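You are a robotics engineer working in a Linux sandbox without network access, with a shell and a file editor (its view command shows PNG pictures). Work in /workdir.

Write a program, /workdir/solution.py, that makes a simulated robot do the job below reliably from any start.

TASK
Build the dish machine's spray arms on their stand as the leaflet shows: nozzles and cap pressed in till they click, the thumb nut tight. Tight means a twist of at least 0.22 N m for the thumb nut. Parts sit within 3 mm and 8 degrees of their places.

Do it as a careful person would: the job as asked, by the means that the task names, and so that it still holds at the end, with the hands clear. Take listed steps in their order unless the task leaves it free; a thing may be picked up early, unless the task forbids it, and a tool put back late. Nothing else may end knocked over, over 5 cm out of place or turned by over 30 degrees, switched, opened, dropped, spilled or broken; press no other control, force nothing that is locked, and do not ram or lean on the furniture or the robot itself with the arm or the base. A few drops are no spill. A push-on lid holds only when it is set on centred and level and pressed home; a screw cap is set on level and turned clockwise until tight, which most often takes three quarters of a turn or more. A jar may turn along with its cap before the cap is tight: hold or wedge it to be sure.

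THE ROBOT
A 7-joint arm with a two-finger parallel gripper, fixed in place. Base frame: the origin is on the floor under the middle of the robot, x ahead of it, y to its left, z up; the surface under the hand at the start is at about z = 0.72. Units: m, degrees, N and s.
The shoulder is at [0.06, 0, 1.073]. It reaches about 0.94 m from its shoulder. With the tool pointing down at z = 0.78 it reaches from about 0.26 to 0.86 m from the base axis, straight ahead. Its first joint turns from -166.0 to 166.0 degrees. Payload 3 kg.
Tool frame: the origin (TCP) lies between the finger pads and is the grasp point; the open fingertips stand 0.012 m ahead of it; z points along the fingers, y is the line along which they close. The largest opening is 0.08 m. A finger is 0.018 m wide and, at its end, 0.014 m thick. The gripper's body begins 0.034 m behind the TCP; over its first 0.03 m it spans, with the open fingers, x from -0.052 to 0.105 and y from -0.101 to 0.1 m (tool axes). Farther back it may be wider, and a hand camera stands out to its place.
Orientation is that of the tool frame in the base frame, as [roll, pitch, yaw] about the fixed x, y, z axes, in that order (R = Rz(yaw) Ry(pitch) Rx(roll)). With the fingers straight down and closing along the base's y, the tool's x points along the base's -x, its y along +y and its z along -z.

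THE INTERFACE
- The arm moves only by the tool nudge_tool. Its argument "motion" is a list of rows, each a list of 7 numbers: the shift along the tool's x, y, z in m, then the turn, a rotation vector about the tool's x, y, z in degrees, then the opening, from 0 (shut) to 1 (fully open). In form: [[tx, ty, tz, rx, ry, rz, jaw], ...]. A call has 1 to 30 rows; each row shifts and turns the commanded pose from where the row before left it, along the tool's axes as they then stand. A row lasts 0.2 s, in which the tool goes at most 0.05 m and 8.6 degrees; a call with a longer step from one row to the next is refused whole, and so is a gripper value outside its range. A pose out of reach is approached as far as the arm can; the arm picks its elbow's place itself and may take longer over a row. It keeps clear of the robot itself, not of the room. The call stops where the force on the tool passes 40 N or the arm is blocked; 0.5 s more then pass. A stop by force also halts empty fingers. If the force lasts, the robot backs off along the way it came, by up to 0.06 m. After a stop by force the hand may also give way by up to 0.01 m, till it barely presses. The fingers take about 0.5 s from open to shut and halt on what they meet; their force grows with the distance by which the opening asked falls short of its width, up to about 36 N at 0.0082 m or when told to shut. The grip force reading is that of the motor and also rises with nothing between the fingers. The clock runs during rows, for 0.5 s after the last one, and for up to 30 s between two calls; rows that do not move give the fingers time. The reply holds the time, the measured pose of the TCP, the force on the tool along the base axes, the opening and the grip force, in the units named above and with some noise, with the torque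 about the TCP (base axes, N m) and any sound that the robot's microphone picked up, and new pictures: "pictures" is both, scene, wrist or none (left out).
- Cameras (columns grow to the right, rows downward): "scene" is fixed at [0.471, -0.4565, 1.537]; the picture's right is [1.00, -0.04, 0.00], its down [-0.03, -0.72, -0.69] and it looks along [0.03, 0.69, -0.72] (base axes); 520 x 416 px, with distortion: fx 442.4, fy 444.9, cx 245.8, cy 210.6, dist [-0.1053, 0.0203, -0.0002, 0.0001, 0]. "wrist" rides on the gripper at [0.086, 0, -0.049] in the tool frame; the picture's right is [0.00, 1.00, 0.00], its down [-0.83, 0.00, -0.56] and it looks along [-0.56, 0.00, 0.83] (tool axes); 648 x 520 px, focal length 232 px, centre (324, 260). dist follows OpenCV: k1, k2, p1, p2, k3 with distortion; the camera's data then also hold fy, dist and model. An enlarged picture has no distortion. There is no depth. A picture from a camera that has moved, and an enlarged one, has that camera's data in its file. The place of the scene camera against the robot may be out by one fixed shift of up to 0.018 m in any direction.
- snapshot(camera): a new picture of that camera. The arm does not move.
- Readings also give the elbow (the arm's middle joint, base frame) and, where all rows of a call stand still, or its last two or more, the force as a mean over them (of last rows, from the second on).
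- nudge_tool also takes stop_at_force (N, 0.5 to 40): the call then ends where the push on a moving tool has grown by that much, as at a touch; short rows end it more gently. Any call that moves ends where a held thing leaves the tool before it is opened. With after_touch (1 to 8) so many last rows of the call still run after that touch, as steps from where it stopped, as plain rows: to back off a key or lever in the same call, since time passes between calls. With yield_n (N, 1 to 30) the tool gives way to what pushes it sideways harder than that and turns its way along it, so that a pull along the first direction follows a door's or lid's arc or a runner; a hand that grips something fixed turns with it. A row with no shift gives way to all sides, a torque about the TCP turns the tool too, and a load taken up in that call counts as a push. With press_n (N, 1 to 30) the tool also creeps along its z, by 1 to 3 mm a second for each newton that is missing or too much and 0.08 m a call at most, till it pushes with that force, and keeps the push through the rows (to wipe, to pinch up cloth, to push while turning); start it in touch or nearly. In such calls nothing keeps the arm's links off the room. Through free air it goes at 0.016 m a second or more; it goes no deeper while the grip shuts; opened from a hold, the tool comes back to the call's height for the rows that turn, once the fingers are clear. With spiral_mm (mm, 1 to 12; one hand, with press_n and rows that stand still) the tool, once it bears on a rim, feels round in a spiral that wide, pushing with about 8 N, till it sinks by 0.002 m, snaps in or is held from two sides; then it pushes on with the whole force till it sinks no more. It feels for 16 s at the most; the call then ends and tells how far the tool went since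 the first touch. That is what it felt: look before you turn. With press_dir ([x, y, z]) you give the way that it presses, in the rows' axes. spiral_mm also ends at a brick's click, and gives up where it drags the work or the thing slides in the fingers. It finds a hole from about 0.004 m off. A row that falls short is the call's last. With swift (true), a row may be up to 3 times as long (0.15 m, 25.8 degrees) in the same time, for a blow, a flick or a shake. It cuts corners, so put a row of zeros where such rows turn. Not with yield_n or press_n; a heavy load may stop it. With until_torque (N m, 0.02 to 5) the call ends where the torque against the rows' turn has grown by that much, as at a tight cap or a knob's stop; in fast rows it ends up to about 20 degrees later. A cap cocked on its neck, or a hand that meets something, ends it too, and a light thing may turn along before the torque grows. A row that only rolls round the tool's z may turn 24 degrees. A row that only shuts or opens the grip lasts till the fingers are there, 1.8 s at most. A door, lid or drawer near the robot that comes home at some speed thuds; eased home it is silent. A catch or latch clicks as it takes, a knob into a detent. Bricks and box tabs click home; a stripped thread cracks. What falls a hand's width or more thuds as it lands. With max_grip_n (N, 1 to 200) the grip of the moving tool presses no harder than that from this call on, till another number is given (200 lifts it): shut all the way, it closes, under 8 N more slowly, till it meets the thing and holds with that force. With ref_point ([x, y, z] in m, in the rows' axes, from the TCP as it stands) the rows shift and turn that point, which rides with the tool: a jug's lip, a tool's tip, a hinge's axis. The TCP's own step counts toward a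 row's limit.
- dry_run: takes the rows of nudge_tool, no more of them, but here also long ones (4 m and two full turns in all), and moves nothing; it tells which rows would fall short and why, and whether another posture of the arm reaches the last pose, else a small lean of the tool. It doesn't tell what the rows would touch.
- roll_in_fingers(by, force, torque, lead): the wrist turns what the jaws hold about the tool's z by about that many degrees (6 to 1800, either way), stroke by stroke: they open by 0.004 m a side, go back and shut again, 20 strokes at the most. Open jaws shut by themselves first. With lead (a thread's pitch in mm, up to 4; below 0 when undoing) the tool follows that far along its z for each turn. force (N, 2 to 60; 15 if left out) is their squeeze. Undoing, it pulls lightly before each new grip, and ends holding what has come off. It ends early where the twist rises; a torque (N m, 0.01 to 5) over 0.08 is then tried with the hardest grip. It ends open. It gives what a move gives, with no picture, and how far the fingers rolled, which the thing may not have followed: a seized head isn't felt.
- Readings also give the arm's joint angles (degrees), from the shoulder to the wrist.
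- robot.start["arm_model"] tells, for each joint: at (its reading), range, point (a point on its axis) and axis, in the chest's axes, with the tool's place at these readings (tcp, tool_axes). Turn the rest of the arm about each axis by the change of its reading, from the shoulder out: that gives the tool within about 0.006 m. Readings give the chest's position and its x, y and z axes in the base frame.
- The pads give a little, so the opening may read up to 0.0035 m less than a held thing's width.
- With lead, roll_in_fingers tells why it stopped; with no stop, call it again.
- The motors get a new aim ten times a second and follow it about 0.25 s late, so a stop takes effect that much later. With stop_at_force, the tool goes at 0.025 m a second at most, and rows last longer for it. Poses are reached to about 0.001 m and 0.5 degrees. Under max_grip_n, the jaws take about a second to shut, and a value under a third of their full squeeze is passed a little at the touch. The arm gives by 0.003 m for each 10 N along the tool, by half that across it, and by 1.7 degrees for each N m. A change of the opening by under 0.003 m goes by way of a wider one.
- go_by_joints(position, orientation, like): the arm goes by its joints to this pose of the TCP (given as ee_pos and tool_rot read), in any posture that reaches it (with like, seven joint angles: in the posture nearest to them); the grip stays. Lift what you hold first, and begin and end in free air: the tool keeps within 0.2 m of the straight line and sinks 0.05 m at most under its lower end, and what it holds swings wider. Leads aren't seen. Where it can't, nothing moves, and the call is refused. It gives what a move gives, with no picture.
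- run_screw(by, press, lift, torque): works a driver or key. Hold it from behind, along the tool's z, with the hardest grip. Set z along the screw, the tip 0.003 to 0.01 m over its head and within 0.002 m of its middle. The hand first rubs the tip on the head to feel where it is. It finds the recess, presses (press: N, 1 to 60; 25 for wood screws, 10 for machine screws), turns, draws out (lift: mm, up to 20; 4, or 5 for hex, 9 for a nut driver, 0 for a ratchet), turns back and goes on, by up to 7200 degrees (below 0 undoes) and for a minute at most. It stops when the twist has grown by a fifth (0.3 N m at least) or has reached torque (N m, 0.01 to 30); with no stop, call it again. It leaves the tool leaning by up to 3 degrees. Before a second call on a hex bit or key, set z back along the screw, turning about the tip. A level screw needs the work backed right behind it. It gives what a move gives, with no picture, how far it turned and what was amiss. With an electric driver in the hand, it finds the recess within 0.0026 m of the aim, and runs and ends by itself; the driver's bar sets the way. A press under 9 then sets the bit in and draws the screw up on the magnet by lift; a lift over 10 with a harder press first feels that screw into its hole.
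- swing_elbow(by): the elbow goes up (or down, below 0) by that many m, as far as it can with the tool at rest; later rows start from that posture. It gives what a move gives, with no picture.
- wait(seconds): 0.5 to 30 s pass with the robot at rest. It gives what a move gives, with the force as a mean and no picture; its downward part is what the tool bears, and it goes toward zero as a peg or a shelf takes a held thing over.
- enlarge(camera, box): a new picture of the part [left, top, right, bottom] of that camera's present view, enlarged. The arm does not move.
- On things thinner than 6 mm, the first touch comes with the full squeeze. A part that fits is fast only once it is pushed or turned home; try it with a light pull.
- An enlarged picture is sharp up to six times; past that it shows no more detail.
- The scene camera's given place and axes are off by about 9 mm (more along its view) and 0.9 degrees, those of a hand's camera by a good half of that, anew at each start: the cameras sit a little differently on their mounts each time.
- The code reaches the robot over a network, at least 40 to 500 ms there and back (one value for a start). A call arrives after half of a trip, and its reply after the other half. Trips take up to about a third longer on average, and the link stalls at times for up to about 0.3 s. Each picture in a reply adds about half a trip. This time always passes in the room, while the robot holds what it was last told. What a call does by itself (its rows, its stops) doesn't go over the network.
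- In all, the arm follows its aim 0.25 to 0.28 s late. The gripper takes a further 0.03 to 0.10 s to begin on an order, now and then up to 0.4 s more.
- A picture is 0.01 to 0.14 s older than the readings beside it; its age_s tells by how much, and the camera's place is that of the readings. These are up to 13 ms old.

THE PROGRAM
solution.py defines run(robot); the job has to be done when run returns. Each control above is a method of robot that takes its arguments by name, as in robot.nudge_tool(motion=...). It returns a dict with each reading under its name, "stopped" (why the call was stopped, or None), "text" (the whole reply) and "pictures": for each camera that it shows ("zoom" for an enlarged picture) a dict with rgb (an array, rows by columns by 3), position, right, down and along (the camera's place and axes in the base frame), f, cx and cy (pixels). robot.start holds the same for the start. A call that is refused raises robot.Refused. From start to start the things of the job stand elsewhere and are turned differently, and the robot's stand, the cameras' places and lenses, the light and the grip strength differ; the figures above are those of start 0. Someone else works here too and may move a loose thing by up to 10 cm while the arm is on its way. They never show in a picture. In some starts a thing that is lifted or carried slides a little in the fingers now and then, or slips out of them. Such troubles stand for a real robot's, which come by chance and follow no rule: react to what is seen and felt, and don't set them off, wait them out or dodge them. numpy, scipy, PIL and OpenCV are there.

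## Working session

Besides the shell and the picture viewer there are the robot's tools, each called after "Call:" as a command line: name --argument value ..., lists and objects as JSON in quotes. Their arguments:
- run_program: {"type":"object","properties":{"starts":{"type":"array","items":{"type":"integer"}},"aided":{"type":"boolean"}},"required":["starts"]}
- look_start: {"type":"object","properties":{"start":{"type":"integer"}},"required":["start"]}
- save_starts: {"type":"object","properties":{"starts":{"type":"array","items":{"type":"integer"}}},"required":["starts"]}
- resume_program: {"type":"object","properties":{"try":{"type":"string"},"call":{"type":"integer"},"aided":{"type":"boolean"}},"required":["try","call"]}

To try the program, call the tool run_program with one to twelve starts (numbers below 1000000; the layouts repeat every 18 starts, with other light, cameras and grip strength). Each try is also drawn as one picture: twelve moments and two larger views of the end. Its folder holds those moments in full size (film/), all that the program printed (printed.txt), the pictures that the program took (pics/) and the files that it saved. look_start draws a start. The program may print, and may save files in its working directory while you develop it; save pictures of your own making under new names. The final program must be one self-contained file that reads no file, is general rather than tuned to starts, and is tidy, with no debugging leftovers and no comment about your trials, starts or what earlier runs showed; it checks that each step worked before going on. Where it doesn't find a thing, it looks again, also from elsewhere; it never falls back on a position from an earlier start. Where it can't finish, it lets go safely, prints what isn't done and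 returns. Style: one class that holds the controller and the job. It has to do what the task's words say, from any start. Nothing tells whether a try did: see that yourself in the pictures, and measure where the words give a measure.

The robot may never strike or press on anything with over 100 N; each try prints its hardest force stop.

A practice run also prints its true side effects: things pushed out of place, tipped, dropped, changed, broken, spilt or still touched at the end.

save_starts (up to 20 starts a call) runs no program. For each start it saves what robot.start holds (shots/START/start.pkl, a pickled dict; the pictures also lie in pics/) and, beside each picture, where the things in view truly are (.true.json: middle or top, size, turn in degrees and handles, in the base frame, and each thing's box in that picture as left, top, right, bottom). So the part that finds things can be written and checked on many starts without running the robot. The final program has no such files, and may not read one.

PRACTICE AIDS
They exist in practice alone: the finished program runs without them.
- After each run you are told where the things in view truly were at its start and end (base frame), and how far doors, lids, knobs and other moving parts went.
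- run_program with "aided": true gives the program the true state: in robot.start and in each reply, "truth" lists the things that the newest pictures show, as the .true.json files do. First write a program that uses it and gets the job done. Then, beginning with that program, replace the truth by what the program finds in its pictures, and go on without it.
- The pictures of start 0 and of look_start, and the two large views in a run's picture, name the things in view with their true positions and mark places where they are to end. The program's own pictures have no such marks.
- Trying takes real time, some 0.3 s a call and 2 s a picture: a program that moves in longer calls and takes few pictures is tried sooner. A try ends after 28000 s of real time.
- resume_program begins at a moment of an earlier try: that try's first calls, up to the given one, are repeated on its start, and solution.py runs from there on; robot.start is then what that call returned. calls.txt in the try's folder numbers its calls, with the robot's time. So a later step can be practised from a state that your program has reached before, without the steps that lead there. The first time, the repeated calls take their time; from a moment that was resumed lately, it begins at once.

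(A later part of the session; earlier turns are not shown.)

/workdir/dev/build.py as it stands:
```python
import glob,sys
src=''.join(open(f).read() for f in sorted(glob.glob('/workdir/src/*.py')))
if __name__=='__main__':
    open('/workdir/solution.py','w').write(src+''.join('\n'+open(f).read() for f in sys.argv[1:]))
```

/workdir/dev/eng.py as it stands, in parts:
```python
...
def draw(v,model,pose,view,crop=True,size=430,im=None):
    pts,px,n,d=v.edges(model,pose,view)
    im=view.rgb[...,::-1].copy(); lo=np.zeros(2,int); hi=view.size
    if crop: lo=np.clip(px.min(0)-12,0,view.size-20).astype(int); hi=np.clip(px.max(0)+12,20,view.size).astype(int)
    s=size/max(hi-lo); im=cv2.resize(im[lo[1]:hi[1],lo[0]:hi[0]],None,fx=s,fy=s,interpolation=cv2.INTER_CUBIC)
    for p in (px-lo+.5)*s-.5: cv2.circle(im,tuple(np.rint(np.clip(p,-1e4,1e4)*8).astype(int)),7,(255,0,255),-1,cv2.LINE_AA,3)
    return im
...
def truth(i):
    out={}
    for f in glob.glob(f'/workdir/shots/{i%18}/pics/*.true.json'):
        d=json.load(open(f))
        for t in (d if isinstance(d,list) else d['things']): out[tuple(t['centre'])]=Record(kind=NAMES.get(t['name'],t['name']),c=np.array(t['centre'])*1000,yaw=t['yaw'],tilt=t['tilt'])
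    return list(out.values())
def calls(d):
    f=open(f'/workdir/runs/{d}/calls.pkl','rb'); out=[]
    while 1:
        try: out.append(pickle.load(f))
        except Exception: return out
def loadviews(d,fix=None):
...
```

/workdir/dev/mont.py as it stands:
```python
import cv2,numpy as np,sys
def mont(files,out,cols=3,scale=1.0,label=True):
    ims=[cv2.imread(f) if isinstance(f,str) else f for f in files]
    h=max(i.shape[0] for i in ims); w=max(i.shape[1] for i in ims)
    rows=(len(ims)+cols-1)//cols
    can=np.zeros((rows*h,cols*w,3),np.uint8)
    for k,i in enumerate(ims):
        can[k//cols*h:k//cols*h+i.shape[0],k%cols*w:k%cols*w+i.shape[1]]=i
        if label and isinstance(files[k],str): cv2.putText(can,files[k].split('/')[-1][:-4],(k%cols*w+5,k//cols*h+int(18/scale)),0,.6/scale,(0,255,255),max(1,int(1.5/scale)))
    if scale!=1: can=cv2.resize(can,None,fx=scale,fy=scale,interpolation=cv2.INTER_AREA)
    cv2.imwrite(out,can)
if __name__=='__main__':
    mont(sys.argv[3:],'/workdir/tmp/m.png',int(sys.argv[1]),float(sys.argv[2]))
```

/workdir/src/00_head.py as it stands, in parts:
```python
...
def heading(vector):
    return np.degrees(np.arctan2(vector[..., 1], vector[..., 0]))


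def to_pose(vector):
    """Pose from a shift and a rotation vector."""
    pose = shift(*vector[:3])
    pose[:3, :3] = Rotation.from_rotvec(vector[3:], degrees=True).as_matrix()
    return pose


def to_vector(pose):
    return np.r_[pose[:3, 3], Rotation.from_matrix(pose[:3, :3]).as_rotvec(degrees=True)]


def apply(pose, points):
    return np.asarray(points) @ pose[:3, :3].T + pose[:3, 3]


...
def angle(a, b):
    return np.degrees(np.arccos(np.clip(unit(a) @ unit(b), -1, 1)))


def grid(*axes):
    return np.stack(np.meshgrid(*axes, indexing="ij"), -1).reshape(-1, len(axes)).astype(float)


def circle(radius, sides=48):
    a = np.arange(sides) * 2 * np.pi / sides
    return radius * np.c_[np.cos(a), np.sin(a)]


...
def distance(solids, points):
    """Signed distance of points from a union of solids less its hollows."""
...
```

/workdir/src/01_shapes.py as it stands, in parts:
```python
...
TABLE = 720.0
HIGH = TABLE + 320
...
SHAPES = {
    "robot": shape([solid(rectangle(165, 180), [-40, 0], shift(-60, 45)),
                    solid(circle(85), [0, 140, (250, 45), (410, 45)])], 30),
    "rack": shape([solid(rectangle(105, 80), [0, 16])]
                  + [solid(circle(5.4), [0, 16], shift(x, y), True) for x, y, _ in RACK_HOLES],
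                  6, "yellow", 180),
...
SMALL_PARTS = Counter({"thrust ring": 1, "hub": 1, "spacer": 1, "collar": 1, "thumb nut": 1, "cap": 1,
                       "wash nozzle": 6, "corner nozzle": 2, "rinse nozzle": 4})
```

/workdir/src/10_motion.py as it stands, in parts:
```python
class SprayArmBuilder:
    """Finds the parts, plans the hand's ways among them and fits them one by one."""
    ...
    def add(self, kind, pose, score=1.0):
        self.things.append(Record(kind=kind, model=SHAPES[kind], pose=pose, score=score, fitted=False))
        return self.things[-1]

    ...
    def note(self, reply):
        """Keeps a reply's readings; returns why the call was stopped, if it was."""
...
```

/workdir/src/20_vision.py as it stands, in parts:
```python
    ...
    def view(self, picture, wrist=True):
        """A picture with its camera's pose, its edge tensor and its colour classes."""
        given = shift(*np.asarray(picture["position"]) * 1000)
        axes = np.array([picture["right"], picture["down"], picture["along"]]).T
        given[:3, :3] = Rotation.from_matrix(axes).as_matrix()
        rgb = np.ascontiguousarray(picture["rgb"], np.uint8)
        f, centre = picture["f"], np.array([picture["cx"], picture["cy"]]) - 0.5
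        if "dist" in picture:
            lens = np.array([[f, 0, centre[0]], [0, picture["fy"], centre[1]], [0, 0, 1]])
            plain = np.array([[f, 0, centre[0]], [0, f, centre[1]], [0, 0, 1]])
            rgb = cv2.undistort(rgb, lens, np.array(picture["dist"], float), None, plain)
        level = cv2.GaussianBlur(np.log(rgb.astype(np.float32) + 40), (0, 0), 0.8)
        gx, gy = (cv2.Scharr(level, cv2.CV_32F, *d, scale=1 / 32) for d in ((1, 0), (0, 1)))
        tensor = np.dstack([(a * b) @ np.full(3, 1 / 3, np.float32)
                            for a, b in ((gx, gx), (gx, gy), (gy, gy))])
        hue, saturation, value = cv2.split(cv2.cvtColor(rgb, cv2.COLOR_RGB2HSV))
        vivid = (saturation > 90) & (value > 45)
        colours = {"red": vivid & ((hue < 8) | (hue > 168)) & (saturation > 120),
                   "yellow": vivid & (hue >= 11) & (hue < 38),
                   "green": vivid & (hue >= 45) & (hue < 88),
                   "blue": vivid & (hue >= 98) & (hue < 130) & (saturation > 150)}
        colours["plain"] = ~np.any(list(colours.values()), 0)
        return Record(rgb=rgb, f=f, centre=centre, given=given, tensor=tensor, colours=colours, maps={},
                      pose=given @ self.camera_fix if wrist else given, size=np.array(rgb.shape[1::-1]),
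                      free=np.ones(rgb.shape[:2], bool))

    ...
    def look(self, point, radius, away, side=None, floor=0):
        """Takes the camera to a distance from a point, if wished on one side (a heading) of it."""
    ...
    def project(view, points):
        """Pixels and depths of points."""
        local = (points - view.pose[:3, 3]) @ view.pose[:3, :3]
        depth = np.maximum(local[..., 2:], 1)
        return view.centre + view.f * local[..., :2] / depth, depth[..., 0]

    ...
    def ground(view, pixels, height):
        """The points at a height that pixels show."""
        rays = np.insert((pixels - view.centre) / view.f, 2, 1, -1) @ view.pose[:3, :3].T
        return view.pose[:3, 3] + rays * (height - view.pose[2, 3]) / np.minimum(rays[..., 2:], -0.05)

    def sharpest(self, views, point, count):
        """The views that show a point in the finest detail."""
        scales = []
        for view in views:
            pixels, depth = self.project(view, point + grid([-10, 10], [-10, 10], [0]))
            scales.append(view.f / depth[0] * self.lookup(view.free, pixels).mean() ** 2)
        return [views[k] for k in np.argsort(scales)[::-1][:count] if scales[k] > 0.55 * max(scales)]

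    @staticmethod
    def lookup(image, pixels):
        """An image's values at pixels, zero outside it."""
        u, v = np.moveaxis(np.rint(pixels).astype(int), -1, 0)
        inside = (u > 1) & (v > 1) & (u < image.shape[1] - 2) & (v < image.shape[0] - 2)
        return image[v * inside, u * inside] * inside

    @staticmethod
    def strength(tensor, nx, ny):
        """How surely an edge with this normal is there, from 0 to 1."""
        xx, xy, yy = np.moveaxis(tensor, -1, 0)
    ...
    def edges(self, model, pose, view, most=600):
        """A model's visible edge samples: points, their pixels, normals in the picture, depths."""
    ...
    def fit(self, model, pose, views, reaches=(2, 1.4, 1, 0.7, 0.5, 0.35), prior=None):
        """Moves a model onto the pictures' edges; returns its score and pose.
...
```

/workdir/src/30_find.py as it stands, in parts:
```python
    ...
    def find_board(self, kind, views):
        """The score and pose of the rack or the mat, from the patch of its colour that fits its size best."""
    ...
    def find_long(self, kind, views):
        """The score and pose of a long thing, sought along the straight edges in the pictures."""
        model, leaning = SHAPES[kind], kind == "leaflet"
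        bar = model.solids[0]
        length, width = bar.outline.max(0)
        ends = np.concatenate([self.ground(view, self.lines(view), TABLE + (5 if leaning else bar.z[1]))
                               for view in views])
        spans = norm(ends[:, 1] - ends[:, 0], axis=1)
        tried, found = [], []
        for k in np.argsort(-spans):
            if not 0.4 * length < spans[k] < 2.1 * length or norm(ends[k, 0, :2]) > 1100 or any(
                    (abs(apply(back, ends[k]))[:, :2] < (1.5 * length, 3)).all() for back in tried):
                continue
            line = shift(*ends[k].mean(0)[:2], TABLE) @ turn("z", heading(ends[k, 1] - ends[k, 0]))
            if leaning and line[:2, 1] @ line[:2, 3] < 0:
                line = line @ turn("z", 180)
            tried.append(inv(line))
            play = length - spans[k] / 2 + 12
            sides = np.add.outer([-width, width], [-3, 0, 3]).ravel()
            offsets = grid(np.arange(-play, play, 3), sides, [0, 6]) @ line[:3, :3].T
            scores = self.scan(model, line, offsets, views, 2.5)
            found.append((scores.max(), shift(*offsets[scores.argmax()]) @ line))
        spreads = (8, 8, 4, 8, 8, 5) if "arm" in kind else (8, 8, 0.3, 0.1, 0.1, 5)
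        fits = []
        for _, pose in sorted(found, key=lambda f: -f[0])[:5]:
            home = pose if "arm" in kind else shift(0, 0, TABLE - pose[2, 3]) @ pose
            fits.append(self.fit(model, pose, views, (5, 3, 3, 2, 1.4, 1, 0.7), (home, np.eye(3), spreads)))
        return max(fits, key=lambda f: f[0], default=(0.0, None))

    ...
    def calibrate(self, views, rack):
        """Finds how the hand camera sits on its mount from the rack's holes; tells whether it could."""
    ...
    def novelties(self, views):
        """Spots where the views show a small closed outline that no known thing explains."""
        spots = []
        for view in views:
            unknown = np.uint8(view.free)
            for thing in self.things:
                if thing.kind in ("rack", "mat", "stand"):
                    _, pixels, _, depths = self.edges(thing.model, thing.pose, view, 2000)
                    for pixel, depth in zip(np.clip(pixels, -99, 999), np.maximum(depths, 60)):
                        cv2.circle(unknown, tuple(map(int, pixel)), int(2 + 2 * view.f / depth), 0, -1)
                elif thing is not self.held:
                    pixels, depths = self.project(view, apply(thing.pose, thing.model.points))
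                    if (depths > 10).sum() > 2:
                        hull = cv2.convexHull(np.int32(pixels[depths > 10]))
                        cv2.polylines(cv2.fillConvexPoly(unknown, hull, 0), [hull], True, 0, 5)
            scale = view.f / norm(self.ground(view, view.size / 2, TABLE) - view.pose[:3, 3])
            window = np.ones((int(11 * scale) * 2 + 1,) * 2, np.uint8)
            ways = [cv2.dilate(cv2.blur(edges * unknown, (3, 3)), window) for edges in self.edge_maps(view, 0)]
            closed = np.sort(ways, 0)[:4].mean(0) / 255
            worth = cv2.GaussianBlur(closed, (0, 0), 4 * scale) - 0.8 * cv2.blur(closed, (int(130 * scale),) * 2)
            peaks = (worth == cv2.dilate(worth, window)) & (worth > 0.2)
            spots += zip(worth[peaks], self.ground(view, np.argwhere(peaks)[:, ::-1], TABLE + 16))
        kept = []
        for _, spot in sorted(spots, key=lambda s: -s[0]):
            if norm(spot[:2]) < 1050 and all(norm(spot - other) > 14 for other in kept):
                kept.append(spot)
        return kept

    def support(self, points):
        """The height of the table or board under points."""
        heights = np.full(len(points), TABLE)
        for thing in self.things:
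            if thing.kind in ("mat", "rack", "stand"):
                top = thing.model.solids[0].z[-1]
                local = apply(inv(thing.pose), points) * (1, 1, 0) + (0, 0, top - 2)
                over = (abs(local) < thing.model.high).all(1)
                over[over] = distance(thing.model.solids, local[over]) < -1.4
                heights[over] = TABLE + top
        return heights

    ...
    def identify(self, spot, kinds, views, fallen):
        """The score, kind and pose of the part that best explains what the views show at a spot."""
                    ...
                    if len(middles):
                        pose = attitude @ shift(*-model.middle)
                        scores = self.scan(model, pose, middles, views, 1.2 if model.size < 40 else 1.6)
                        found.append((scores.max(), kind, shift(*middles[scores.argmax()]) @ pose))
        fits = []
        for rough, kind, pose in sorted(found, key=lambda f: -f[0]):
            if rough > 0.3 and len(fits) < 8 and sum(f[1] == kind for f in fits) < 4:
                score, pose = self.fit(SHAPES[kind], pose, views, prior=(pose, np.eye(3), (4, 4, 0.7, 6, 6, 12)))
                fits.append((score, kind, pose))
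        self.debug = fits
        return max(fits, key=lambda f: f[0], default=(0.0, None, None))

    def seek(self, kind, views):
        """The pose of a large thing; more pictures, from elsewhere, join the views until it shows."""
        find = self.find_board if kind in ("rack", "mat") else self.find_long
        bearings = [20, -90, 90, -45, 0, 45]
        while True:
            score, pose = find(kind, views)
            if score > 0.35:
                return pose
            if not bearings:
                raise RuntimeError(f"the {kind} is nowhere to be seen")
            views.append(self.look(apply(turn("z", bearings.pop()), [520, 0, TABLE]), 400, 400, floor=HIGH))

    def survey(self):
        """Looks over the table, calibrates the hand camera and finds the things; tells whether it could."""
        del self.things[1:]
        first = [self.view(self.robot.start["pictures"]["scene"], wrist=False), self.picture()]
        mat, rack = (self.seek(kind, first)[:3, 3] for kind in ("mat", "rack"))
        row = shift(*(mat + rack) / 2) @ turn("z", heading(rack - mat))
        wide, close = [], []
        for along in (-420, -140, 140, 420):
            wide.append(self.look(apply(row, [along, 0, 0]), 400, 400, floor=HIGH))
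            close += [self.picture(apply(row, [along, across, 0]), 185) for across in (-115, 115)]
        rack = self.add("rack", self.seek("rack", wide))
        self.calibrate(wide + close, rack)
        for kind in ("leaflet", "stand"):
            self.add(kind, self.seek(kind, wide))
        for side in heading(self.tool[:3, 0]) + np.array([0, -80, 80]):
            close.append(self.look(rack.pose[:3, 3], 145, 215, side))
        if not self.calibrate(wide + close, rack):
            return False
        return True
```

```bash
cd /workdir && cat > dev/t7.py <<'E'
exec(open('/workdir/dev/eng.py').read())
for d in sys.argv[1:]:
    b,V,C=loadviews(d); V=V[1:]; W=V[0:12:3]
    rack=b.add('rack',b.find_board('rack',W)[1]); b.calibrate(V[:12],rack); b.calibrate(V,rack)
    S=[(v,v.maps['holes']) for v in V if len(v.maps.get('holes',()))>=6]
    print(d,b.debug[0][:6],b.debug[1])
    for v,h in S:
        r=b.project(v,apply(rack.pose,h[:,:3]))[0]-h[:,3:]; print('   ',r.mean(0),r.std(0),round(v.f),to_vector(inv(v.tool)@v.given)[:3])
    for extra in ('f','tilt'):
        def m(x):
            P=rack.pose@to_pose(np.r_[x[6:9],x[11:13]*(extra=='tilt'),x[9]]); rows=[x[8:9]*3,x[10:]*1e-3]
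            for v,h in S:
                w=Record(pose=v.given@to_pose(x[:6]),f=v.f*(1+x[10]/100*(extra=='f')),centre=v.centre); rows.append((b.project(w,apply(P,h[:,:3]))[0]-h[:,3:]).ravel())
            return np.concatenate(rows)
        r=least_squares(m,np.zeros(13),loss='soft_l1',f_scale=.4); print('  ',extra,r.x,np.median(abs(r.fun)).round(3))
E
python3 dev/t7.py 014_start{28,26,23}
```

```text
014_start28 [-1.12  4.11 -9.94 -0.24 -0.33  0.24] 0.17770805710540571
    [-0.03 -0.05] [0.03 0.07] 570 [ 85.04  -0.3  -49.4 ]
    [-0.   -0.09] [0.03 0.08] 520 [ 85.04  -0.3  -49.4 ]
    [0.06 0.35] [0.07 0.06] 520 [ 85.29  -0.16 -48.9 ]
    [0.3  0.37] [0.06 0.08] 390 [ 85.14  -0.33 -49.3 ]
    [-0.36 -0.07] [0.14 0.23] 391 [ 85.38   0.9  -49.26]
    [ 0.01 -0.4 ] [0.16 0.23] 392 [ 85.96  -1.   -49.15]
   f [ -1.22   4.17 -10.74  -0.24  -0.31   0.24  -0.01   0.03  -0.05   0.01   0.33  -0.     0.  ] 0.139
   tilt [-1.12  4.1  -9.95 -0.24 -0.33  0.23  0.01 -0.   -0.05 -0.01 -0.   -0.01 -0.12] 0.187
014_start26 [ 3.36 -0.29  7.25 -0.31 -0.11 -0.06] 0.10414631162831256
    [0.04 0.02] [0.06 0.06] 519 [ 85.6   -0.38 -49.25]
    [ 0.07 -0.01] [0.09 0.03] 571 [ 85.6   -0.38 -49.25]
    [ 0.06 -0.36] [0.03 0.02] 608 [ 85.38   0.02 -49.2 ]
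    [-0.02 -0.21] [0.05 0.09] 485 [ 85.38   0.02 -49.2 ]
    [ 0.03 -0.26] [0.21 0.2 ] 362 [ 85.73   0.23 -49.  ]
    [0.08 0.14] [0.18 0.23] 360 [ 86.02   0.41 -49.42]
    [-0.08 -0.09] [0.12 0.06] 361 [ 85.76  -0.32 -48.95]
   f [ 3.3  -0.41  7.81 -0.32 -0.09 -0.06 -0.04 -0.01  0.1   0.   -0.24 -0.    0.  ] 0.092
   tilt [ 3.36 -0.28  7.23 -0.31 -0.11 -0.07  0.    0.01  0.21  0.   -0.    0.06 -0.05] 0.101
014_start23 [  3.13  -2.12 -15.02  -0.07  -0.33   0.54] 0.04884484303960335
    [-0.04 -0.04] [0.06 0.04] 537 [ 84.84  -0.61 -47.15]
    [0.03 0.  ] [0.03 0.05] 547 [ 84.84  -0.61 -47.15]
    [0.01 0.01] [0.03 0.04] 582 [ 84.68  -0.97 -47.1 ]
    [0.02 0.04] [0.03 0.09] 500 [ 84.68  -0.97 -47.1 ]
    [0.02 0.02] [0.03 0.08] 396 [ 84.58  -1.   -47.3 ]
    [-0.03 -0.01] [0.06 0.12] 397 [ 83.97  -0.72 -47.4 ]
    [-0.    0.04] [0.07 0.15] 398 [ 85.28  -0.26 -46.65]
   f [  3.14  -2.11 -15.1   -0.07  -0.33   0.55  -0.    -0.    -0.01  -0.     0.03   0.    -0.  ] 0.044
   tilt [  3.13  -2.12 -15.02  -0.07  -0.33   0.54  -0.     0.01  -0.01  -0.    -0.     0.03   0.01] 0.044
```

```bash
cd /workdir && python3 - <<'E'
exec(open('/workdir/dev/eng.py').read())
C=calls('014_start28'); b=SprayArmBuilder(Record(start=C[0][2]))
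for n,k,r in C:
    if 'ee_pos' in r: b.note(r); print(n,r['ee_pos'],r['tool_rot'],'goal',np.round(k.get('position',[]),4).tolist())
    for c,p in r['pictures'].items():
        if c!='scene' and (n=='start' or last=='wait'):
            v=b.view(p); print('     ',p['position'],p['along'],p.get('age_s'),to_vector(inv(b.tool)@v.given)[:3],to_vector(inv(b.mount)@inv(b.tool)@v.given)[3:])
    last=n
E
```

```text
start [0.4426, 0.332, 1.1113] [-180.0, 0.0, -179.9] goal []
      [0.36 0.33 1.16] [ 0.56  0.   -0.83] 0.021 [ 86.4   -0.65 -49.  ] [-0.  0.  0.]
go_by_joints [0.3341, 0.3739, 1.0465] [180.0, -0.1, -165.1] goal [0.3346, 0.374, 1.0469]
wait [0.3346, 0.3738, 1.0466] [180.0, -0.2, -165.2] goal []
      [0.25 0.35 1.1 ] [ 0.54  0.14 -0.83] 0.036 [ 87.02  -0.64 -49.  ] [-0.04  0.04 -0.09]
go_by_joints [0.3518, 0.1431, 1.0469] [180.0, -0.2, 134.9] goal [0.3519, 0.1431, 1.0469]
wait [0.3519, 0.1431, 1.0469] [-179.8, -0.1, 135.2] goal []
      [0.29 0.2  1.1 ] [ 0.4  -0.4  -0.83] 0.016 [ 85.72  -0.79 -49.15] [ 0.05  0.01 -0.03]
go_by_joints [0.4046, -0.1238, 1.0465] [-179.8, -0.1, 74.9] goal [0.405, -0.1237, 1.0469]
wait [0.4048, -0.1238, 1.047] [-179.9, 0.0, 75.0] goal []
      [ 0.43 -0.04  1.1 ] [-0.15 -0.54 -0.83] 0.018 [ 85.04  -0.3  -49.4 ] [ 0.   -0.02 -0.16]
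go_by_joints [0.4091, -0.4035, 1.0467] [-179.9, 0.0, 75.0] goal [0.4091, -0.4037, 1.0469]
wait [0.4091, -0.4035, 1.0468] [-179.9, 0.0, 75.0] goal []
      [ 0.43 -0.32  1.1 ] [-0.15 -0.54 -0.83] 0.025 [ 85.29  -0.16 -48.9 ] [ 0.02 -0.05 -0.15]
go_by_joints [0.4211, -0.3584, 0.8728] [-179.8, 0.1, 75.1] goal [0.4208, -0.3583, 0.873]
wait [0.4207, -0.3586, 0.8729] [-179.9, 0.0, 75.0] goal []
      [ 0.44 -0.28  0.92] [-0.15 -0.54 -0.83] 0.014 [ 85.14  -0.33 -49.3 ] [ 0.01 -0.05 -0.13]
go_by_joints [0.3724, -0.3467, 0.865] [-180.0, -15.2, -0.3] goal [0.3724, -0.3463, 0.8646]
wait [0.3724, -0.3467, 0.8647] [180.0, -15.1, 0.0] goal []
      [ 0.44 -0.35  0.93] [-0.33  0.   -0.94] 0.027 [ 85.38   0.9  -49.26] [-0.02 -0.03 -0.03]
go_by_joints [0.4349, -0.3528, 0.8736] [-180.0, -0.1, 150.0] goal [0.4348, -0.3525, 0.873]
wait [0.4348, -0.3528, 0.8735] [-180.0, -0.1, 149.9] goal []
      [ 0.36 -0.31  0.92] [ 0.48 -0.28 -0.83] 0.04 [ 85.96  -1.   -49.15] [ 0.02 -0.01 -0.04]
```

```bash
cd /workdir && python3 - <<'E'
exec(open('/workdir/dev/eng.py').read())
C=calls('014_start28'); b=SprayArmBuilder(Record(start=C[0][2]))
print(C[4][2]['pictures']['zoom']['position'].tolist(),C[4][2]['pictures']['zoom']['along'].tolist())
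for d in ['014_start28','014_start23','014_start26','014_start20','014_start19']:
  C=calls(d); A=[];y=[]
  for n,k,r in C:
    if 'ee_pos' in r: b.note(r)
    for c,p in r['pictures'].items():
        if c!='scene' and (n=='start' or last=='wait'):
            A.append(np.c_[b.tool[:3,:3],np.eye(3)[:,:2]]); y.append(np.array(p['position'])*1000-b.tool[:3,3])
    last=n
  A=np.concatenate(A);y=np.concatenate(y); x=np.linalg.lstsq(A,y,rcond=None)[0]; print(d,x,(A@x-y).std(),abs(A@x-y).max())
E
```

```text
[0.2508, 0.351, 1.0959] [0.5414, 0.1435, -0.8284]
014_start28 [ 86.01   0.07 -49.13  -0.54  -0.81] 0.13164470396842803 0.27293866051311966
014_start23 [ 84.5   -0.07 -47.05  -0.83  -0.19] 0.15985543057656146 0.3969771259532493
014_start26 [ 86.     0.03 -49.15  -0.2   -0.4 ] 0.13253889902134403 0.26296249414863837
014_start20 [ 86.63  -0.08 -48.61   0.37   0.17] 0.16352141500009323 0.4219843676790589
014_start19 [ 86.03   0.05 -49.2    0.27   0.78] 0.16123317056994832 0.35090615635546385
```

```bash
cd /workdir && python3 - <<'E'
p='src/30_find.py'; s=open(p).read()
s=s.replace('''            fits.append(self.fit(model, pose, views, (5, 3, 3, 2, 1.4, 1, 0.7), (home, np.eye(3), spreads)))
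''','''            score, pose = self.fit(model, pose, views, (5, 3, 3, 2, 1.4, 1, 0.7), (home, np.eye(3), spreads))
            seen = [self.lookup(view.free, self.project(view, apply(pose, model.points))[0]) for view in views]
            fits.append((score * min(1, np.any(seen, 0).mean() / 0.7), pose))
''')
s=s.replace('''        self.calibrate(wide + close, rack)
        for kind in ("leaflet", "stand"):
            self.add(kind, self.seek(kind, wide))
        for side in heading(self.tool[:3, 0]) + np.array([0, -80, 80]):
            close.append(self.look(rack.pose[:3, 3], 145, 215, side))
        if not self.calibrate(wide + close, rack):
            return False
        return True
''','''        sides = heading(self.tool[:3, 0]) + np.array([90, 160, 80]) * np.sign(self.joints[6] + 45.01)
        close.append(self.look(rack.pose[:3, 3], 185, 400, sides[0], HIGH))
        self.calibrate(wide + close, rack)
        for kind in ("leaflet", "stand"):
            self.add(kind, self.seek(kind, wide))
        close += [self.look(rack.pose[:3, 3], 145, 215, side) for side in sides[1:]]
        if not self.calibrate(wide + close, rack):
            return False
        for kind in ("mat", "wash arm", "rinse arm"):
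            self.add(kind, self.seek(kind, wide))
        for thing in self.things[2:]:
            self.refit(thing, wide + close, (6, 4, 3, 2, 1.4, 1, 0.7))
        self.discover(close)
        return True
''')
s=s.replace('''    def seek(self, kind, views):''','''    def discover(self, views, fallen=False):
        """Looks in the views for the small parts whose places are not known."""
        for _ in range(2):
            missing = SMALL_PARTS - Counter(thing.kind for thing in self.things)
            found, misses = [], 0
            for spot in self.novelties(views) if missing else ():
                if misses < 14 and not any(f[0] > 0.45 and self.covers(*f[1:], spot[None], 6) for f in found):
                    found.append(self.identify(spot, missing, views, fallen))
                    misses = 0 if found[-1][0] > 0.45 else misses + 1
            for score, kind, pose in sorted(found, key=lambda f: -f[0]):
                if score > 0.33 and missing[kind] and not any(
                        self.covers(t.kind, t.pose, apply(pose, SHAPES[kind].body), -1) for t in self.things):
                    self.add(kind, pose, score)
                    missing[kind] -= 1

    @staticmethod
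    def covers(kind, pose, points, margin):
        """Whether a thing, grown by a margin, takes in a good share of these points."""
        solids = [s for s in SHAPES[kind].solids if kind == "rack" or not s.hollow]
        return (distance(solids, apply(inv(pose), points)) < margin).mean() > 0.1

    def refit(self, thing, views, reaches=(2.5, 1.6, 1, 0.7, 0.5, 0.35)):
        """Measures a thing again near its known pose; tells whether the views show it there."""
        level = thing.kind in ("leaflet", "stand", "mat", "rack")
        spreads = (4, 4, 0.02, 0.02, 0.02, 3) if level else (3, 3, 0.7, 5, 5, 8)
        score, pose = self.fit(thing.model, thing.pose, views, reaches, (thing.pose, np.eye(3), spreads))
        if score > 0.33:
            thing.score, thing.pose = score, pose
        return score > 0.33

    def seek(self, kind, views):''')
s=s.replace("int(11 * scale) * 2 + 1","int(14 * scale) * 2 + 1")
open(p,'w').write(s)
p='src/20_vision.py'; s=open(p).read()
s=s.replace('''        colours["plain"] = ~np.any(list(colours.values()), 0)
''','''        colours["plain"] = ~np.any([*colours.values(), (saturation > 55) & (value > 45) & (hue < 15)], 0)
''')
open(p,'w').write(s)
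E
cat > dev/t6.py <<'E'
exec(open('/workdir/dev/eng.py').read())
Z=np.array([0,0,1.])
def boot(d):
    b,V,C=loadviews(d); V=V[1:] if d>'014' else V[:15]; W=V[0:12:3]
    f='/workdir/tmp/boot_%s.pkl'%d
    if os.path.exists(f):
        b.camera_fix,th=pickle.load(open(f,'rb'))
        for k,P in th: b.add(k,P)
        for v in V: v.pose=v.given@b.camera_fix
        return b,V,C
    rack=b.add('rack',b.seek('rack',W)); t=time.time()
    b.calibrate(V[:12],rack); b.calibrate(V[:15],rack)
    for k in ('leaflet','stand','mat','wash arm','rinse arm'):
        t=b.add(k,b.seek(k,W)); b.refit(t,V,(6, 4, 3, 2, 1.4, 1, 0.7))
    print(' '.join('%s %.2f %s'%(t.kind,t.score,''.join('e%.1f'%norm(apply(t.pose,t.model.middle)[:2]-x.c[:2]) for x in truth(int(d.split('start')[1])) if x.kind==t.kind)) for t in b.things[2:]))
    pickle.dump((b.camera_fix,[(t.kind,t.pose) for t in b.things[1:]]),open(f,'wb'))
    return b,V,C
if __name__=='__main__':
  for d in sys.argv[1:]:
    i=int(d.split('start')[1]); b,V,C=boot(d); T=[v for k,v in enumerate(V) if k%3 or k>11]
    t0=time.time(); b.discover(T); tr=[x for x in truth(i) if x.kind in SMALL_PARTS]; P=[t for t in b.things if t.kind in SMALL_PARTS]; out=[]; E=[]
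    for x in tr:
        t=min(P,key=lambda t:norm(apply(t.pose,t.model.middle)-x.c)); e=norm(apply(t.pose,t.model.middle)-x.c); a=angle(t.pose[:3,2],Z); E.append(e)
        if e>2.2 or t.kind!=x.kind or abs(a-x.tilt)>6: out.append('%s t%d: %s %.2f e%.1f t%d'%(x.kind,x.tilt,t.kind,t.score,e,a))
    print(d,'%ds'%(time.time()-t0),dict(SMALL_PARTS-Counter(t.kind for t in P)),'med %.1f'%np.median(E),np.sort([t.score for t in P])[:4],out,flush=True)
E
rm tmp/boot*; python3 dev/t6.py 014_start{19,20,21,22} 013_start{0,6,9} > tmp/a.txt & python3 dev/t6.py 014_start{23,25,26,28} 013_start{12,14,15}; wait; cat tmp/a.txt
```

```text
leaflet 0.79  stand 0.51 e0.8 mat 0.58  wash arm 0.65 e1.5 rinse arm 0.72 e1.4
014_start23 16s {} med 1.3 [0.37 0.53 0.53 0.55] ['wash nozzle t0: rinse nozzle 0.65 e85.3 t1']
leaflet 0.83  stand 0.54 e1.3 mat 0.42  wash arm 0.67 e1.2 rinse arm 0.53 e1.4
014_start25 17s {} med 1.1 [0.51 0.52 0.56 0.57] ['cap t0: cap 0.62 e1.7 t178']
leaflet 0.78  stand 0.55 e0.8 mat 0.49  wash arm 0.75 e1.5 rinse arm 0.62 e2.1
014_start26 19s {} med 1.5 [0.36 0.57 0.58 0.6 ] ['collar t22: collar 0.62 e3.0 t21']
leaflet 0.79  stand 0.53 e1.1 mat 0.47  wash arm 0.71 e0.7 rinse arm 0.73 e0.3
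014_start28 19s {} med 0.9 [0.5  0.52 0.54 0.57] ['collar t17: collar 0.63 e2.4 t20', 'wash nozzle t0: wash nozzle 0.52 e102.7 t2']
leaflet 0.87  stand 0.56 e0.6 mat 1.00  wash arm 0.77 e0.3 rinse arm 0.72 e0.5
013_start12 15s {} med 1.0 [0.57 0.6  0.6  0.61] ['collar t0: collar 0.61 e0.9 t8']
leaflet 0.81  stand 0.50 e0.9 mat 0.46  wash arm 0.72 e1.9 rinse arm 0.67 e0.5
013_start14 24s {} med 1.4 [0.5  0.52 0.54 0.54] ['wash nozzle t90: wash nozzle 0.50 e30.7 t3', 'wash nozzle t0: wash nozzle 0.50 e138.0 t3']
leaflet 0.80  stand 0.47 e1.1 mat 0.50  wash arm 0.56 e1.1 rinse arm 0.71 e1.5
013_start15 18s {} med 1.2 [0.5  0.51 0.51 0.53] ['wash nozzle t90: wash nozzle 0.64 e20.3 t0']
leaflet 0.86  stand 0.54 e1.0 mat 0.55  wash arm 0.71 e0.8 rinse arm 0.74 e1.2
014_start19 24s {} med 1.0 [0.37 0.5  0.52 0.52] ['wash nozzle t0: wash nozzle 0.52 e78.9 t2']
leaflet 1.00  stand 0.53 e0.4 mat 0.53  wash arm 0.70 e0.7 rinse arm 0.70 e1.9
014_start20 20s {} med 0.8 [0.46 0.5  0.55 0.55] []
leaflet 0.80  stand 0.49 e0.5 mat 0.45  wash arm 0.63 e0.8 rinse arm 0.65 e1.4
014_start21 14s {} med 1.0 [0.46 0.48 0.5  0.51] []
leaflet 0.85  stand 0.54 e1.3 mat 0.60  wash arm 0.74 e1.3 rinse arm 0.67 e1.3
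014_start22 25s {} med 0.9 [0.48 0.55 0.57 0.57] ['collar t0: collar 0.57 e2.0 t8']
leaflet 0.82  stand 0.51 e0.9 mat 0.45  wash arm 0.66 e0.8 rinse arm 0.59 e2.0
013_start0 20s {} med 1.0 [0.43 0.48 0.53 0.53] ['wash nozzle t90: rinse nozzle 0.48 e25.9 t89']
leaflet 0.84  stand 0.49 e0.3 mat 0.44  wash arm 0.73 e0.5 rinse arm 0.69 e1.6
013_start6 25s {} med 0.9 [0.56 0.57 0.58 0.61] ['wash nozzle t0: rinse nozzle 0.71 e143.7 t1']
leaflet 0.80  stand 0.53 e0.9 mat 0.47  wash arm 0.70 e0.9 rinse arm 0.77 e1.4
013_start9 31s {} med 1.1 [0.53 0.57 0.58 0.59] ['wash nozzle t0: rinse nozzle 0.67 e94.5 t0']
```

```bash
cd /workdir && cat > dev/t8.py <<'E'
__name__='x'; exec(open('/workdir/dev/t6.py').read())
ims=[]
for d in sys.argv[2:]:
    i=int(d.split('start')[1]); b,V,C=boot(d); T=[v for k,v in enumerate(V) if k%3 or k>11]
    b.discover(T); tr=[x for x in truth(i) if x.kind=='wash nozzle']; P=[t for t in b.things if t.kind=='wash nozzle']
    def show(kind,pose,txt):
        for v in b.sharpest(T,pose[:3,3],2):
            px=b.project(v,apply(pose,SHAPES[kind].middle))[0]; pts=b.edges(SHAPES[kind],pose,v)[1]
            M=np.array([[3,0,135-3*px[0]],[0,3,135-3*px[1]]]); im=cv2.warpAffine(v.rgb[...,::-1],M,(270,270),flags=cv2.INTER_CUBIC)
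            for p in pts[::2]: cv2.circle(im,tuple(np.rint((p@M[:,:2].T+M[:,2])).astype(int)),1,(255,0,255),-1)
            cv2.putText(im,txt,(3,15),0,.5,(0,255,255)); ims.append(im)
    for t in P:
        if min(norm(apply(t.pose,t.model.middle)-x.c) for x in tr)>4: show(t.kind,t.pose,'%d false %.2f'%(i,t.score))
    for x in tr:
        if min(norm(apply(t.pose,t.model.middle)-x.c) for t in P)>4:
            sc,k,p=b.identify(x.c,['wash nozzle'],T,False); show(k,p,'%d miss %.2f'%(i,sc))
mont(ims,'/workdir/tmp/m%s.png'%sys.argv[1],6)
E
python3 dev/t8.py a 014_start{23,28,19} 013_start14 & python3 dev/t8.py b 013_start{0,6,9,15}; wait; python3 dev/mont.py 1 1 tmp/ma.png tmp/mb.png
```

```text
(no output)
```

View /workdir/tmp/m.png

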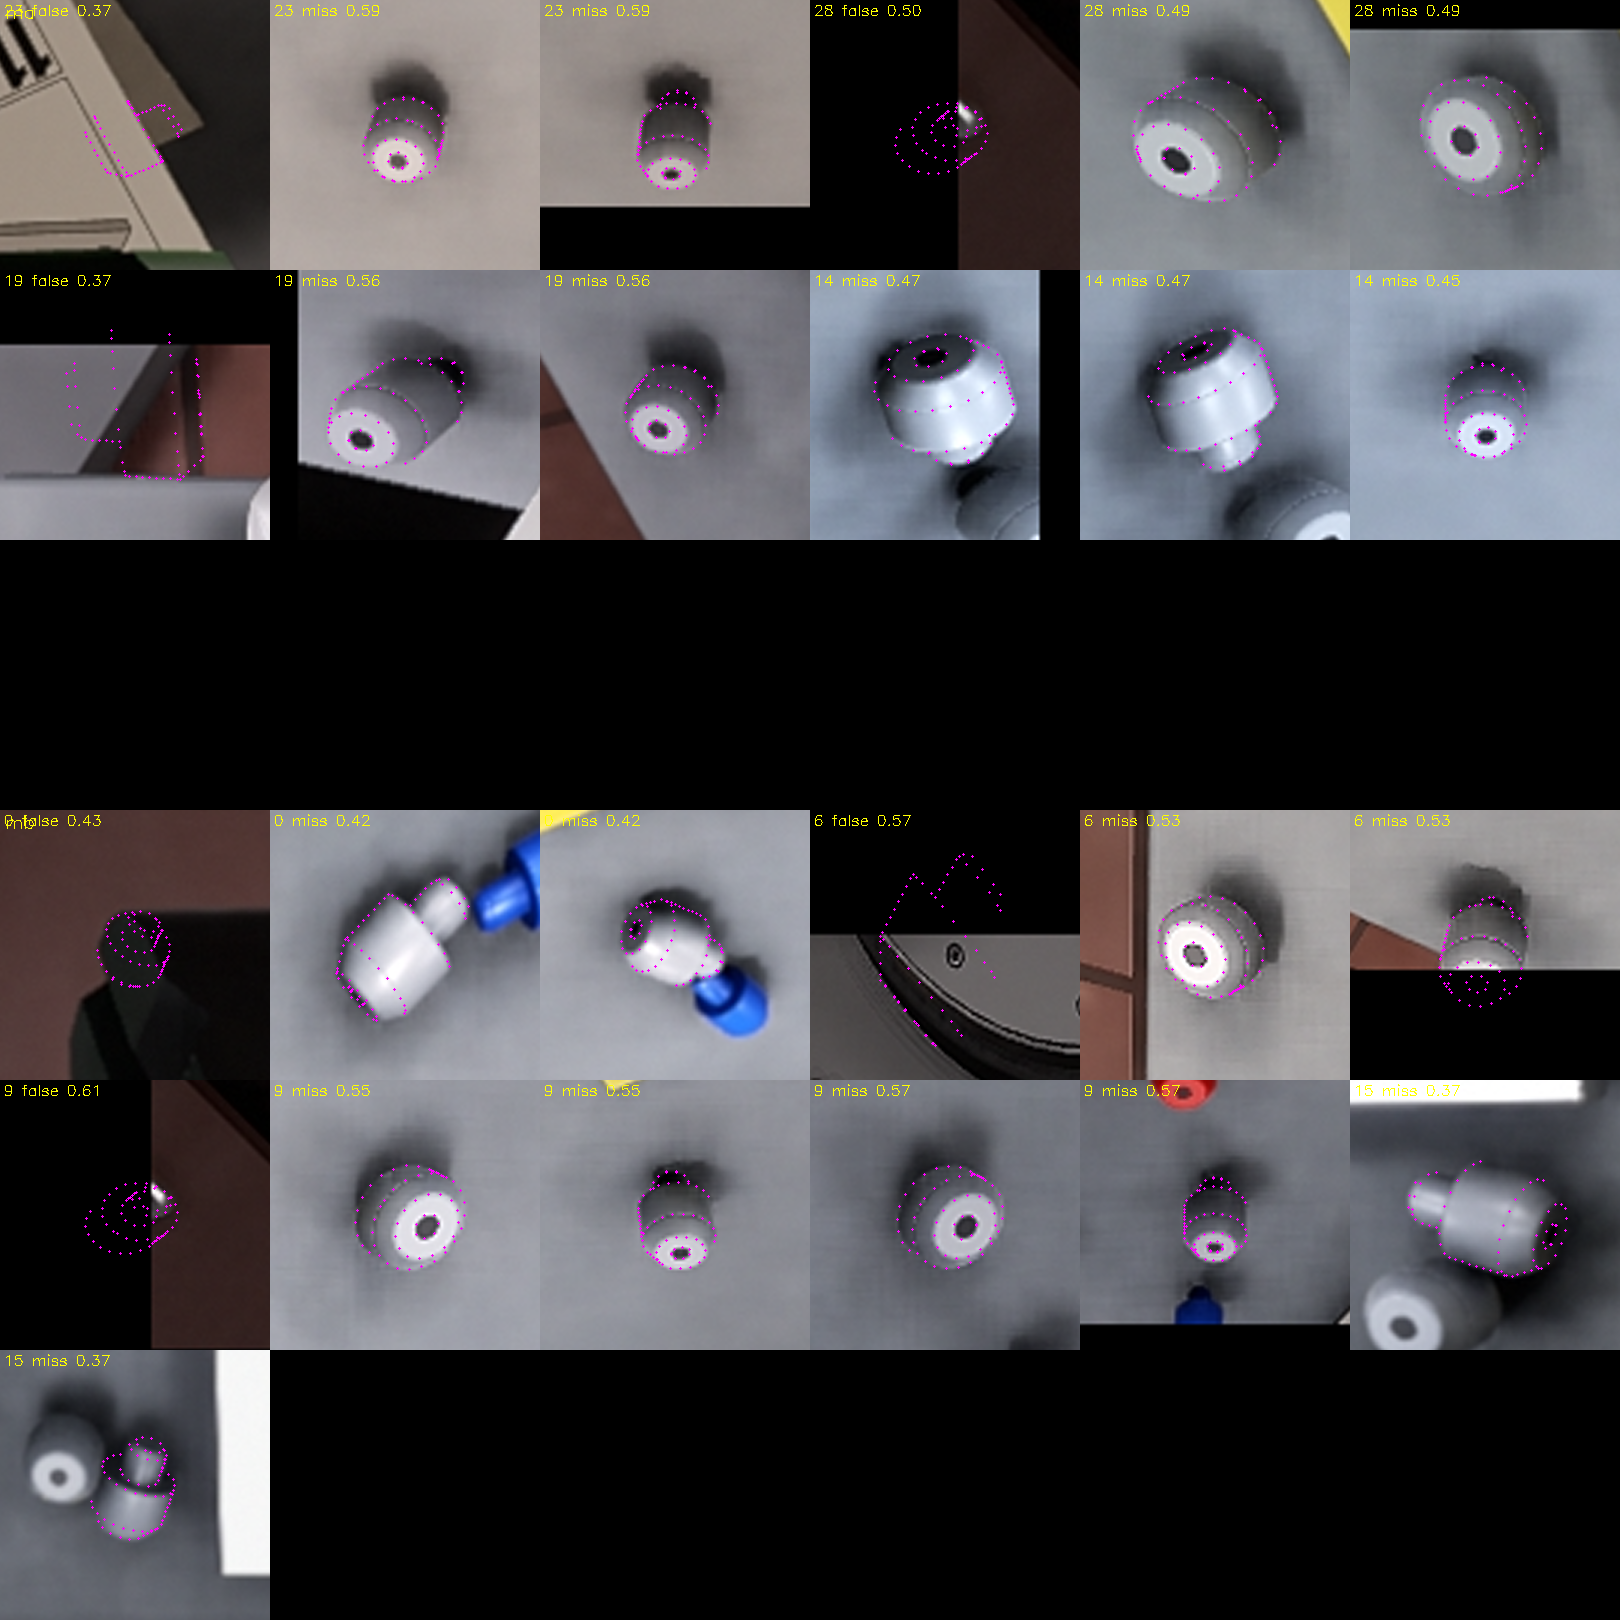

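```bash
cd /workdir && python3 - <<'E'
p='src/30_find.py'; s=open(p).read()
s=s.replace('''            seen = [self.lookup(view.free, self.project(view, apply(pose, model.points))[0]) for view in views]
            fits.append((score * min(1, np.any(seen, 0).mean() / 0.7), pose))
''','''            fits.append((score * min(1, self.coverage(model, pose, views) / 0.7), pose))
''')
s=s.replace("fits.append((score, kind, pose))","fits.append((score * self.coverage(SHAPES[kind], pose, views) ** 2, kind, pose))")
s=s.replace('''        spots = []
        for view in views:
            unknown''','''        spots, maps = [], []
        for view in views:
            unknown''')
a=s.index("            worth = cv2.GaussianBlur(closed"); b=s.index("    def support")
s=s[:a]+'''            worth = cv2.GaussianBlur(closed, (0, 0), 4 * scale) - 0.5 * cv2.blur(closed, (int(130 * scale),) * 2)
            peaks = (worth == cv2.dilate(worth, window)) & (worth > 0.25)
            spots.append(self.ground(view, np.argwhere(peaks)[:, ::-1], TABLE + 16))
            maps.append(worth * view.free)
        spots, kept = np.concatenate(spots), []
        pixels = [self.project(view, spots)[0] for view in views]
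        worth = (sum(map(self.lookup, maps, pixels))
                 / (sum(map(self.lookup, [view.free for view in views], pixels)) + 0.7))
        for spot in spots[np.argsort(-worth)]:
            if norm(spot[:2]) < 1050 and all(norm(spot - other) > 14 for other in kept):
                kept.append(spot)
        return kept

'''+s[b:]
s=s.replace("self.discover(close)","self.discover(wide + close)")
open(p,'w').write(s)
p='src/20_vision.py'; s=open(p).read()
a=s.index("    def sharpest"); b=s.index("    @staticmethod\n    def lookup")
s=s[:a]+'''    def sharpest(self, views, point, count):
        """The views that show a point in the finest detail, each from a place of its own."""
        def detail(view):
            pixels, depth = self.project(view, point + grid([-10, 10], [-10, 10], [0]))
            return view.f / depth[0] * self.lookup(view.free, pixels).mean() ** 2

        kept = []
        for view in sorted(filter(detail, views), key=detail, reverse=True):
            if all(norm(view.pose[:3, 3] - other.pose[:3, 3]) > 10 for other in kept):
                kept.append(view)
        return kept[:2] + [view for view in kept[2:count] if detail(view) > 0.5 * detail(kept[0])]

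    def coverage(self, model, pose, views):
        """The share of a model that lies within at least one of the views."""
        points = apply(pose, model.points)
        return np.any([self.lookup(view.free, self.project(view, points)[0]) for view in views], 0).mean()

'''+s[b:]
open(p,'w').write(s)
E
sed -i 's/T=\[v for k,v in enumerate(V) if k%3 or k>11\]/T=V/' dev/t6.py dev/t8.py
rm tmp/boot*20*; python3 dev/t6.py 014_start{19,20,21,22} 013_start{0,6,9} > tmp/a.txt & python3 dev/t6.py 014_start{23,25,26,28} 013_start{12,14,15}; wait; cat tmp/a.txt
```

```text
014_start23 18s {} med 1.2 [0.53 0.53 0.54 0.55] []
014_start25 17s {} med 1.1 [0.51 0.52 0.56 0.57] []
014_start26 19s {} med 1.4 [0.37 0.54 0.57 0.58] ['hub t11: thrust ring 0.76 e109.7 t0', 'collar t22: collar 0.71 e2.4 t24']
014_start28 12s {} med 0.7 [0.49 0.52 0.54 0.54] []
013_start12 14s {'collar': 1} med 1.0 [0.52 0.57 0.6  0.61] ['spacer t14: spacer 0.52 e2.9 t6', 'collar t0: thumb nut 0.57 e70.3 t1']
013_start14 15s {} med 1.2 [0.47 0.48 0.5  0.51] []
013_start15 16s {} med 1.4 [0.36 0.45 0.5  0.52] ['wash nozzle t90: wash nozzle 0.58 e20.5 t1']
014_start19 17s {} med 1.0 [0.52 0.52 0.53 0.55] []
leaflet 1.00  stand 0.53 e0.4 mat 0.53  wash arm 0.70 e0.7 rinse arm 0.71 e1.9
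014_start20 19s {'collar': 1} med 0.7 [0.47 0.5  0.52 0.55] ['collar t0: spacer 0.77 e73.7 t1']
014_start21 13s {} med 1.1 [0.45 0.45 0.49 0.5 ] ['hub t18: hub 0.45 e3.9 t15']
014_start22 15s {} med 0.9 [0.49 0.55 0.56 0.56] ['collar t0: collar 0.56 e2.4 t4']
013_start0 16s {} med 0.9 [0.42 0.52 0.53 0.53] []
013_start6 18s {} med 0.8 [0.52 0.55 0.55 0.57] []
013_start9 21s {} med 1.0 [0.51 0.53 0.54 0.55] []
```

```bash
cd /workdir && cat > dev/t9.py <<'E'
__name__='x'; exec(open('/workdir/dev/t6.py').read())
ims=[]
def show(b,T,kind,pose,txt,z=2):
    for v in b.sharpest(T,pose[:3,3],3):
        px=b.project(v,apply(pose,SHAPES[kind].middle))[0]; pts=b.edges(SHAPES[kind],pose,v)[1]
        M=np.array([[z,0,135-z*px[0]],[0,z,135-z*px[1]]]); im=cv2.warpAffine(v.rgb[...,::-1],M,(270,270),flags=cv2.INTER_CUBIC)
        for p in pts[::2]: cv2.circle(im,tuple(np.rint((p@M[:,:2].T+M[:,2])).astype(int)),1,(255,0,255),-1)
        cv2.putText(im,txt,(3,15),0,.5,(0,255,255)); ims.append(im)
for d,kind in (('014_start26','hub'),('013_start12','collar'),('014_start20','collar'),('013_start15','wash nozzle')):
    i=int(d.split('start')[1]); b,V,C=boot(d); N=b.novelties(V)
    for x in truth(i):
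        if x.kind==kind and (kind!='wash nozzle' or x.tilt):
            print(d,[(j,round(norm((s-x.c)[:2]))) for j,s in enumerate(N) if norm((s-x.c)[:2])<35]); sc,k,p=b.identify(x.c,[kind],V,False); show(b,V,k,p,'%d %.2f'%(i,sc))
    if i==20:
        L=b.thing('leaflet'); print(to_vector(L.pose),b.find_long('leaflet',V[0:12:3])[0]); ims+= [draw(b,L.model,L.pose,v,False,270) for v in V[0:12:3]]
mont(ims,'/workdir/tmp/m.png',6)
E
python3 dev/t9.py
```

```text
014_start26 [(31, 22), (39, 34), (64, 31), (147, 17), (258, 11)]
013_start12 [(19, 7), (303, 29)]
014_start20 [(128, 9), (195, 10), (311, 16)]
[349.61 244.04 720.01  -0.01   0.   -46.25] 0.40173381393263796
013_start15 [(8, 19), (12, 6), (15, 13), (18, 29)]
```

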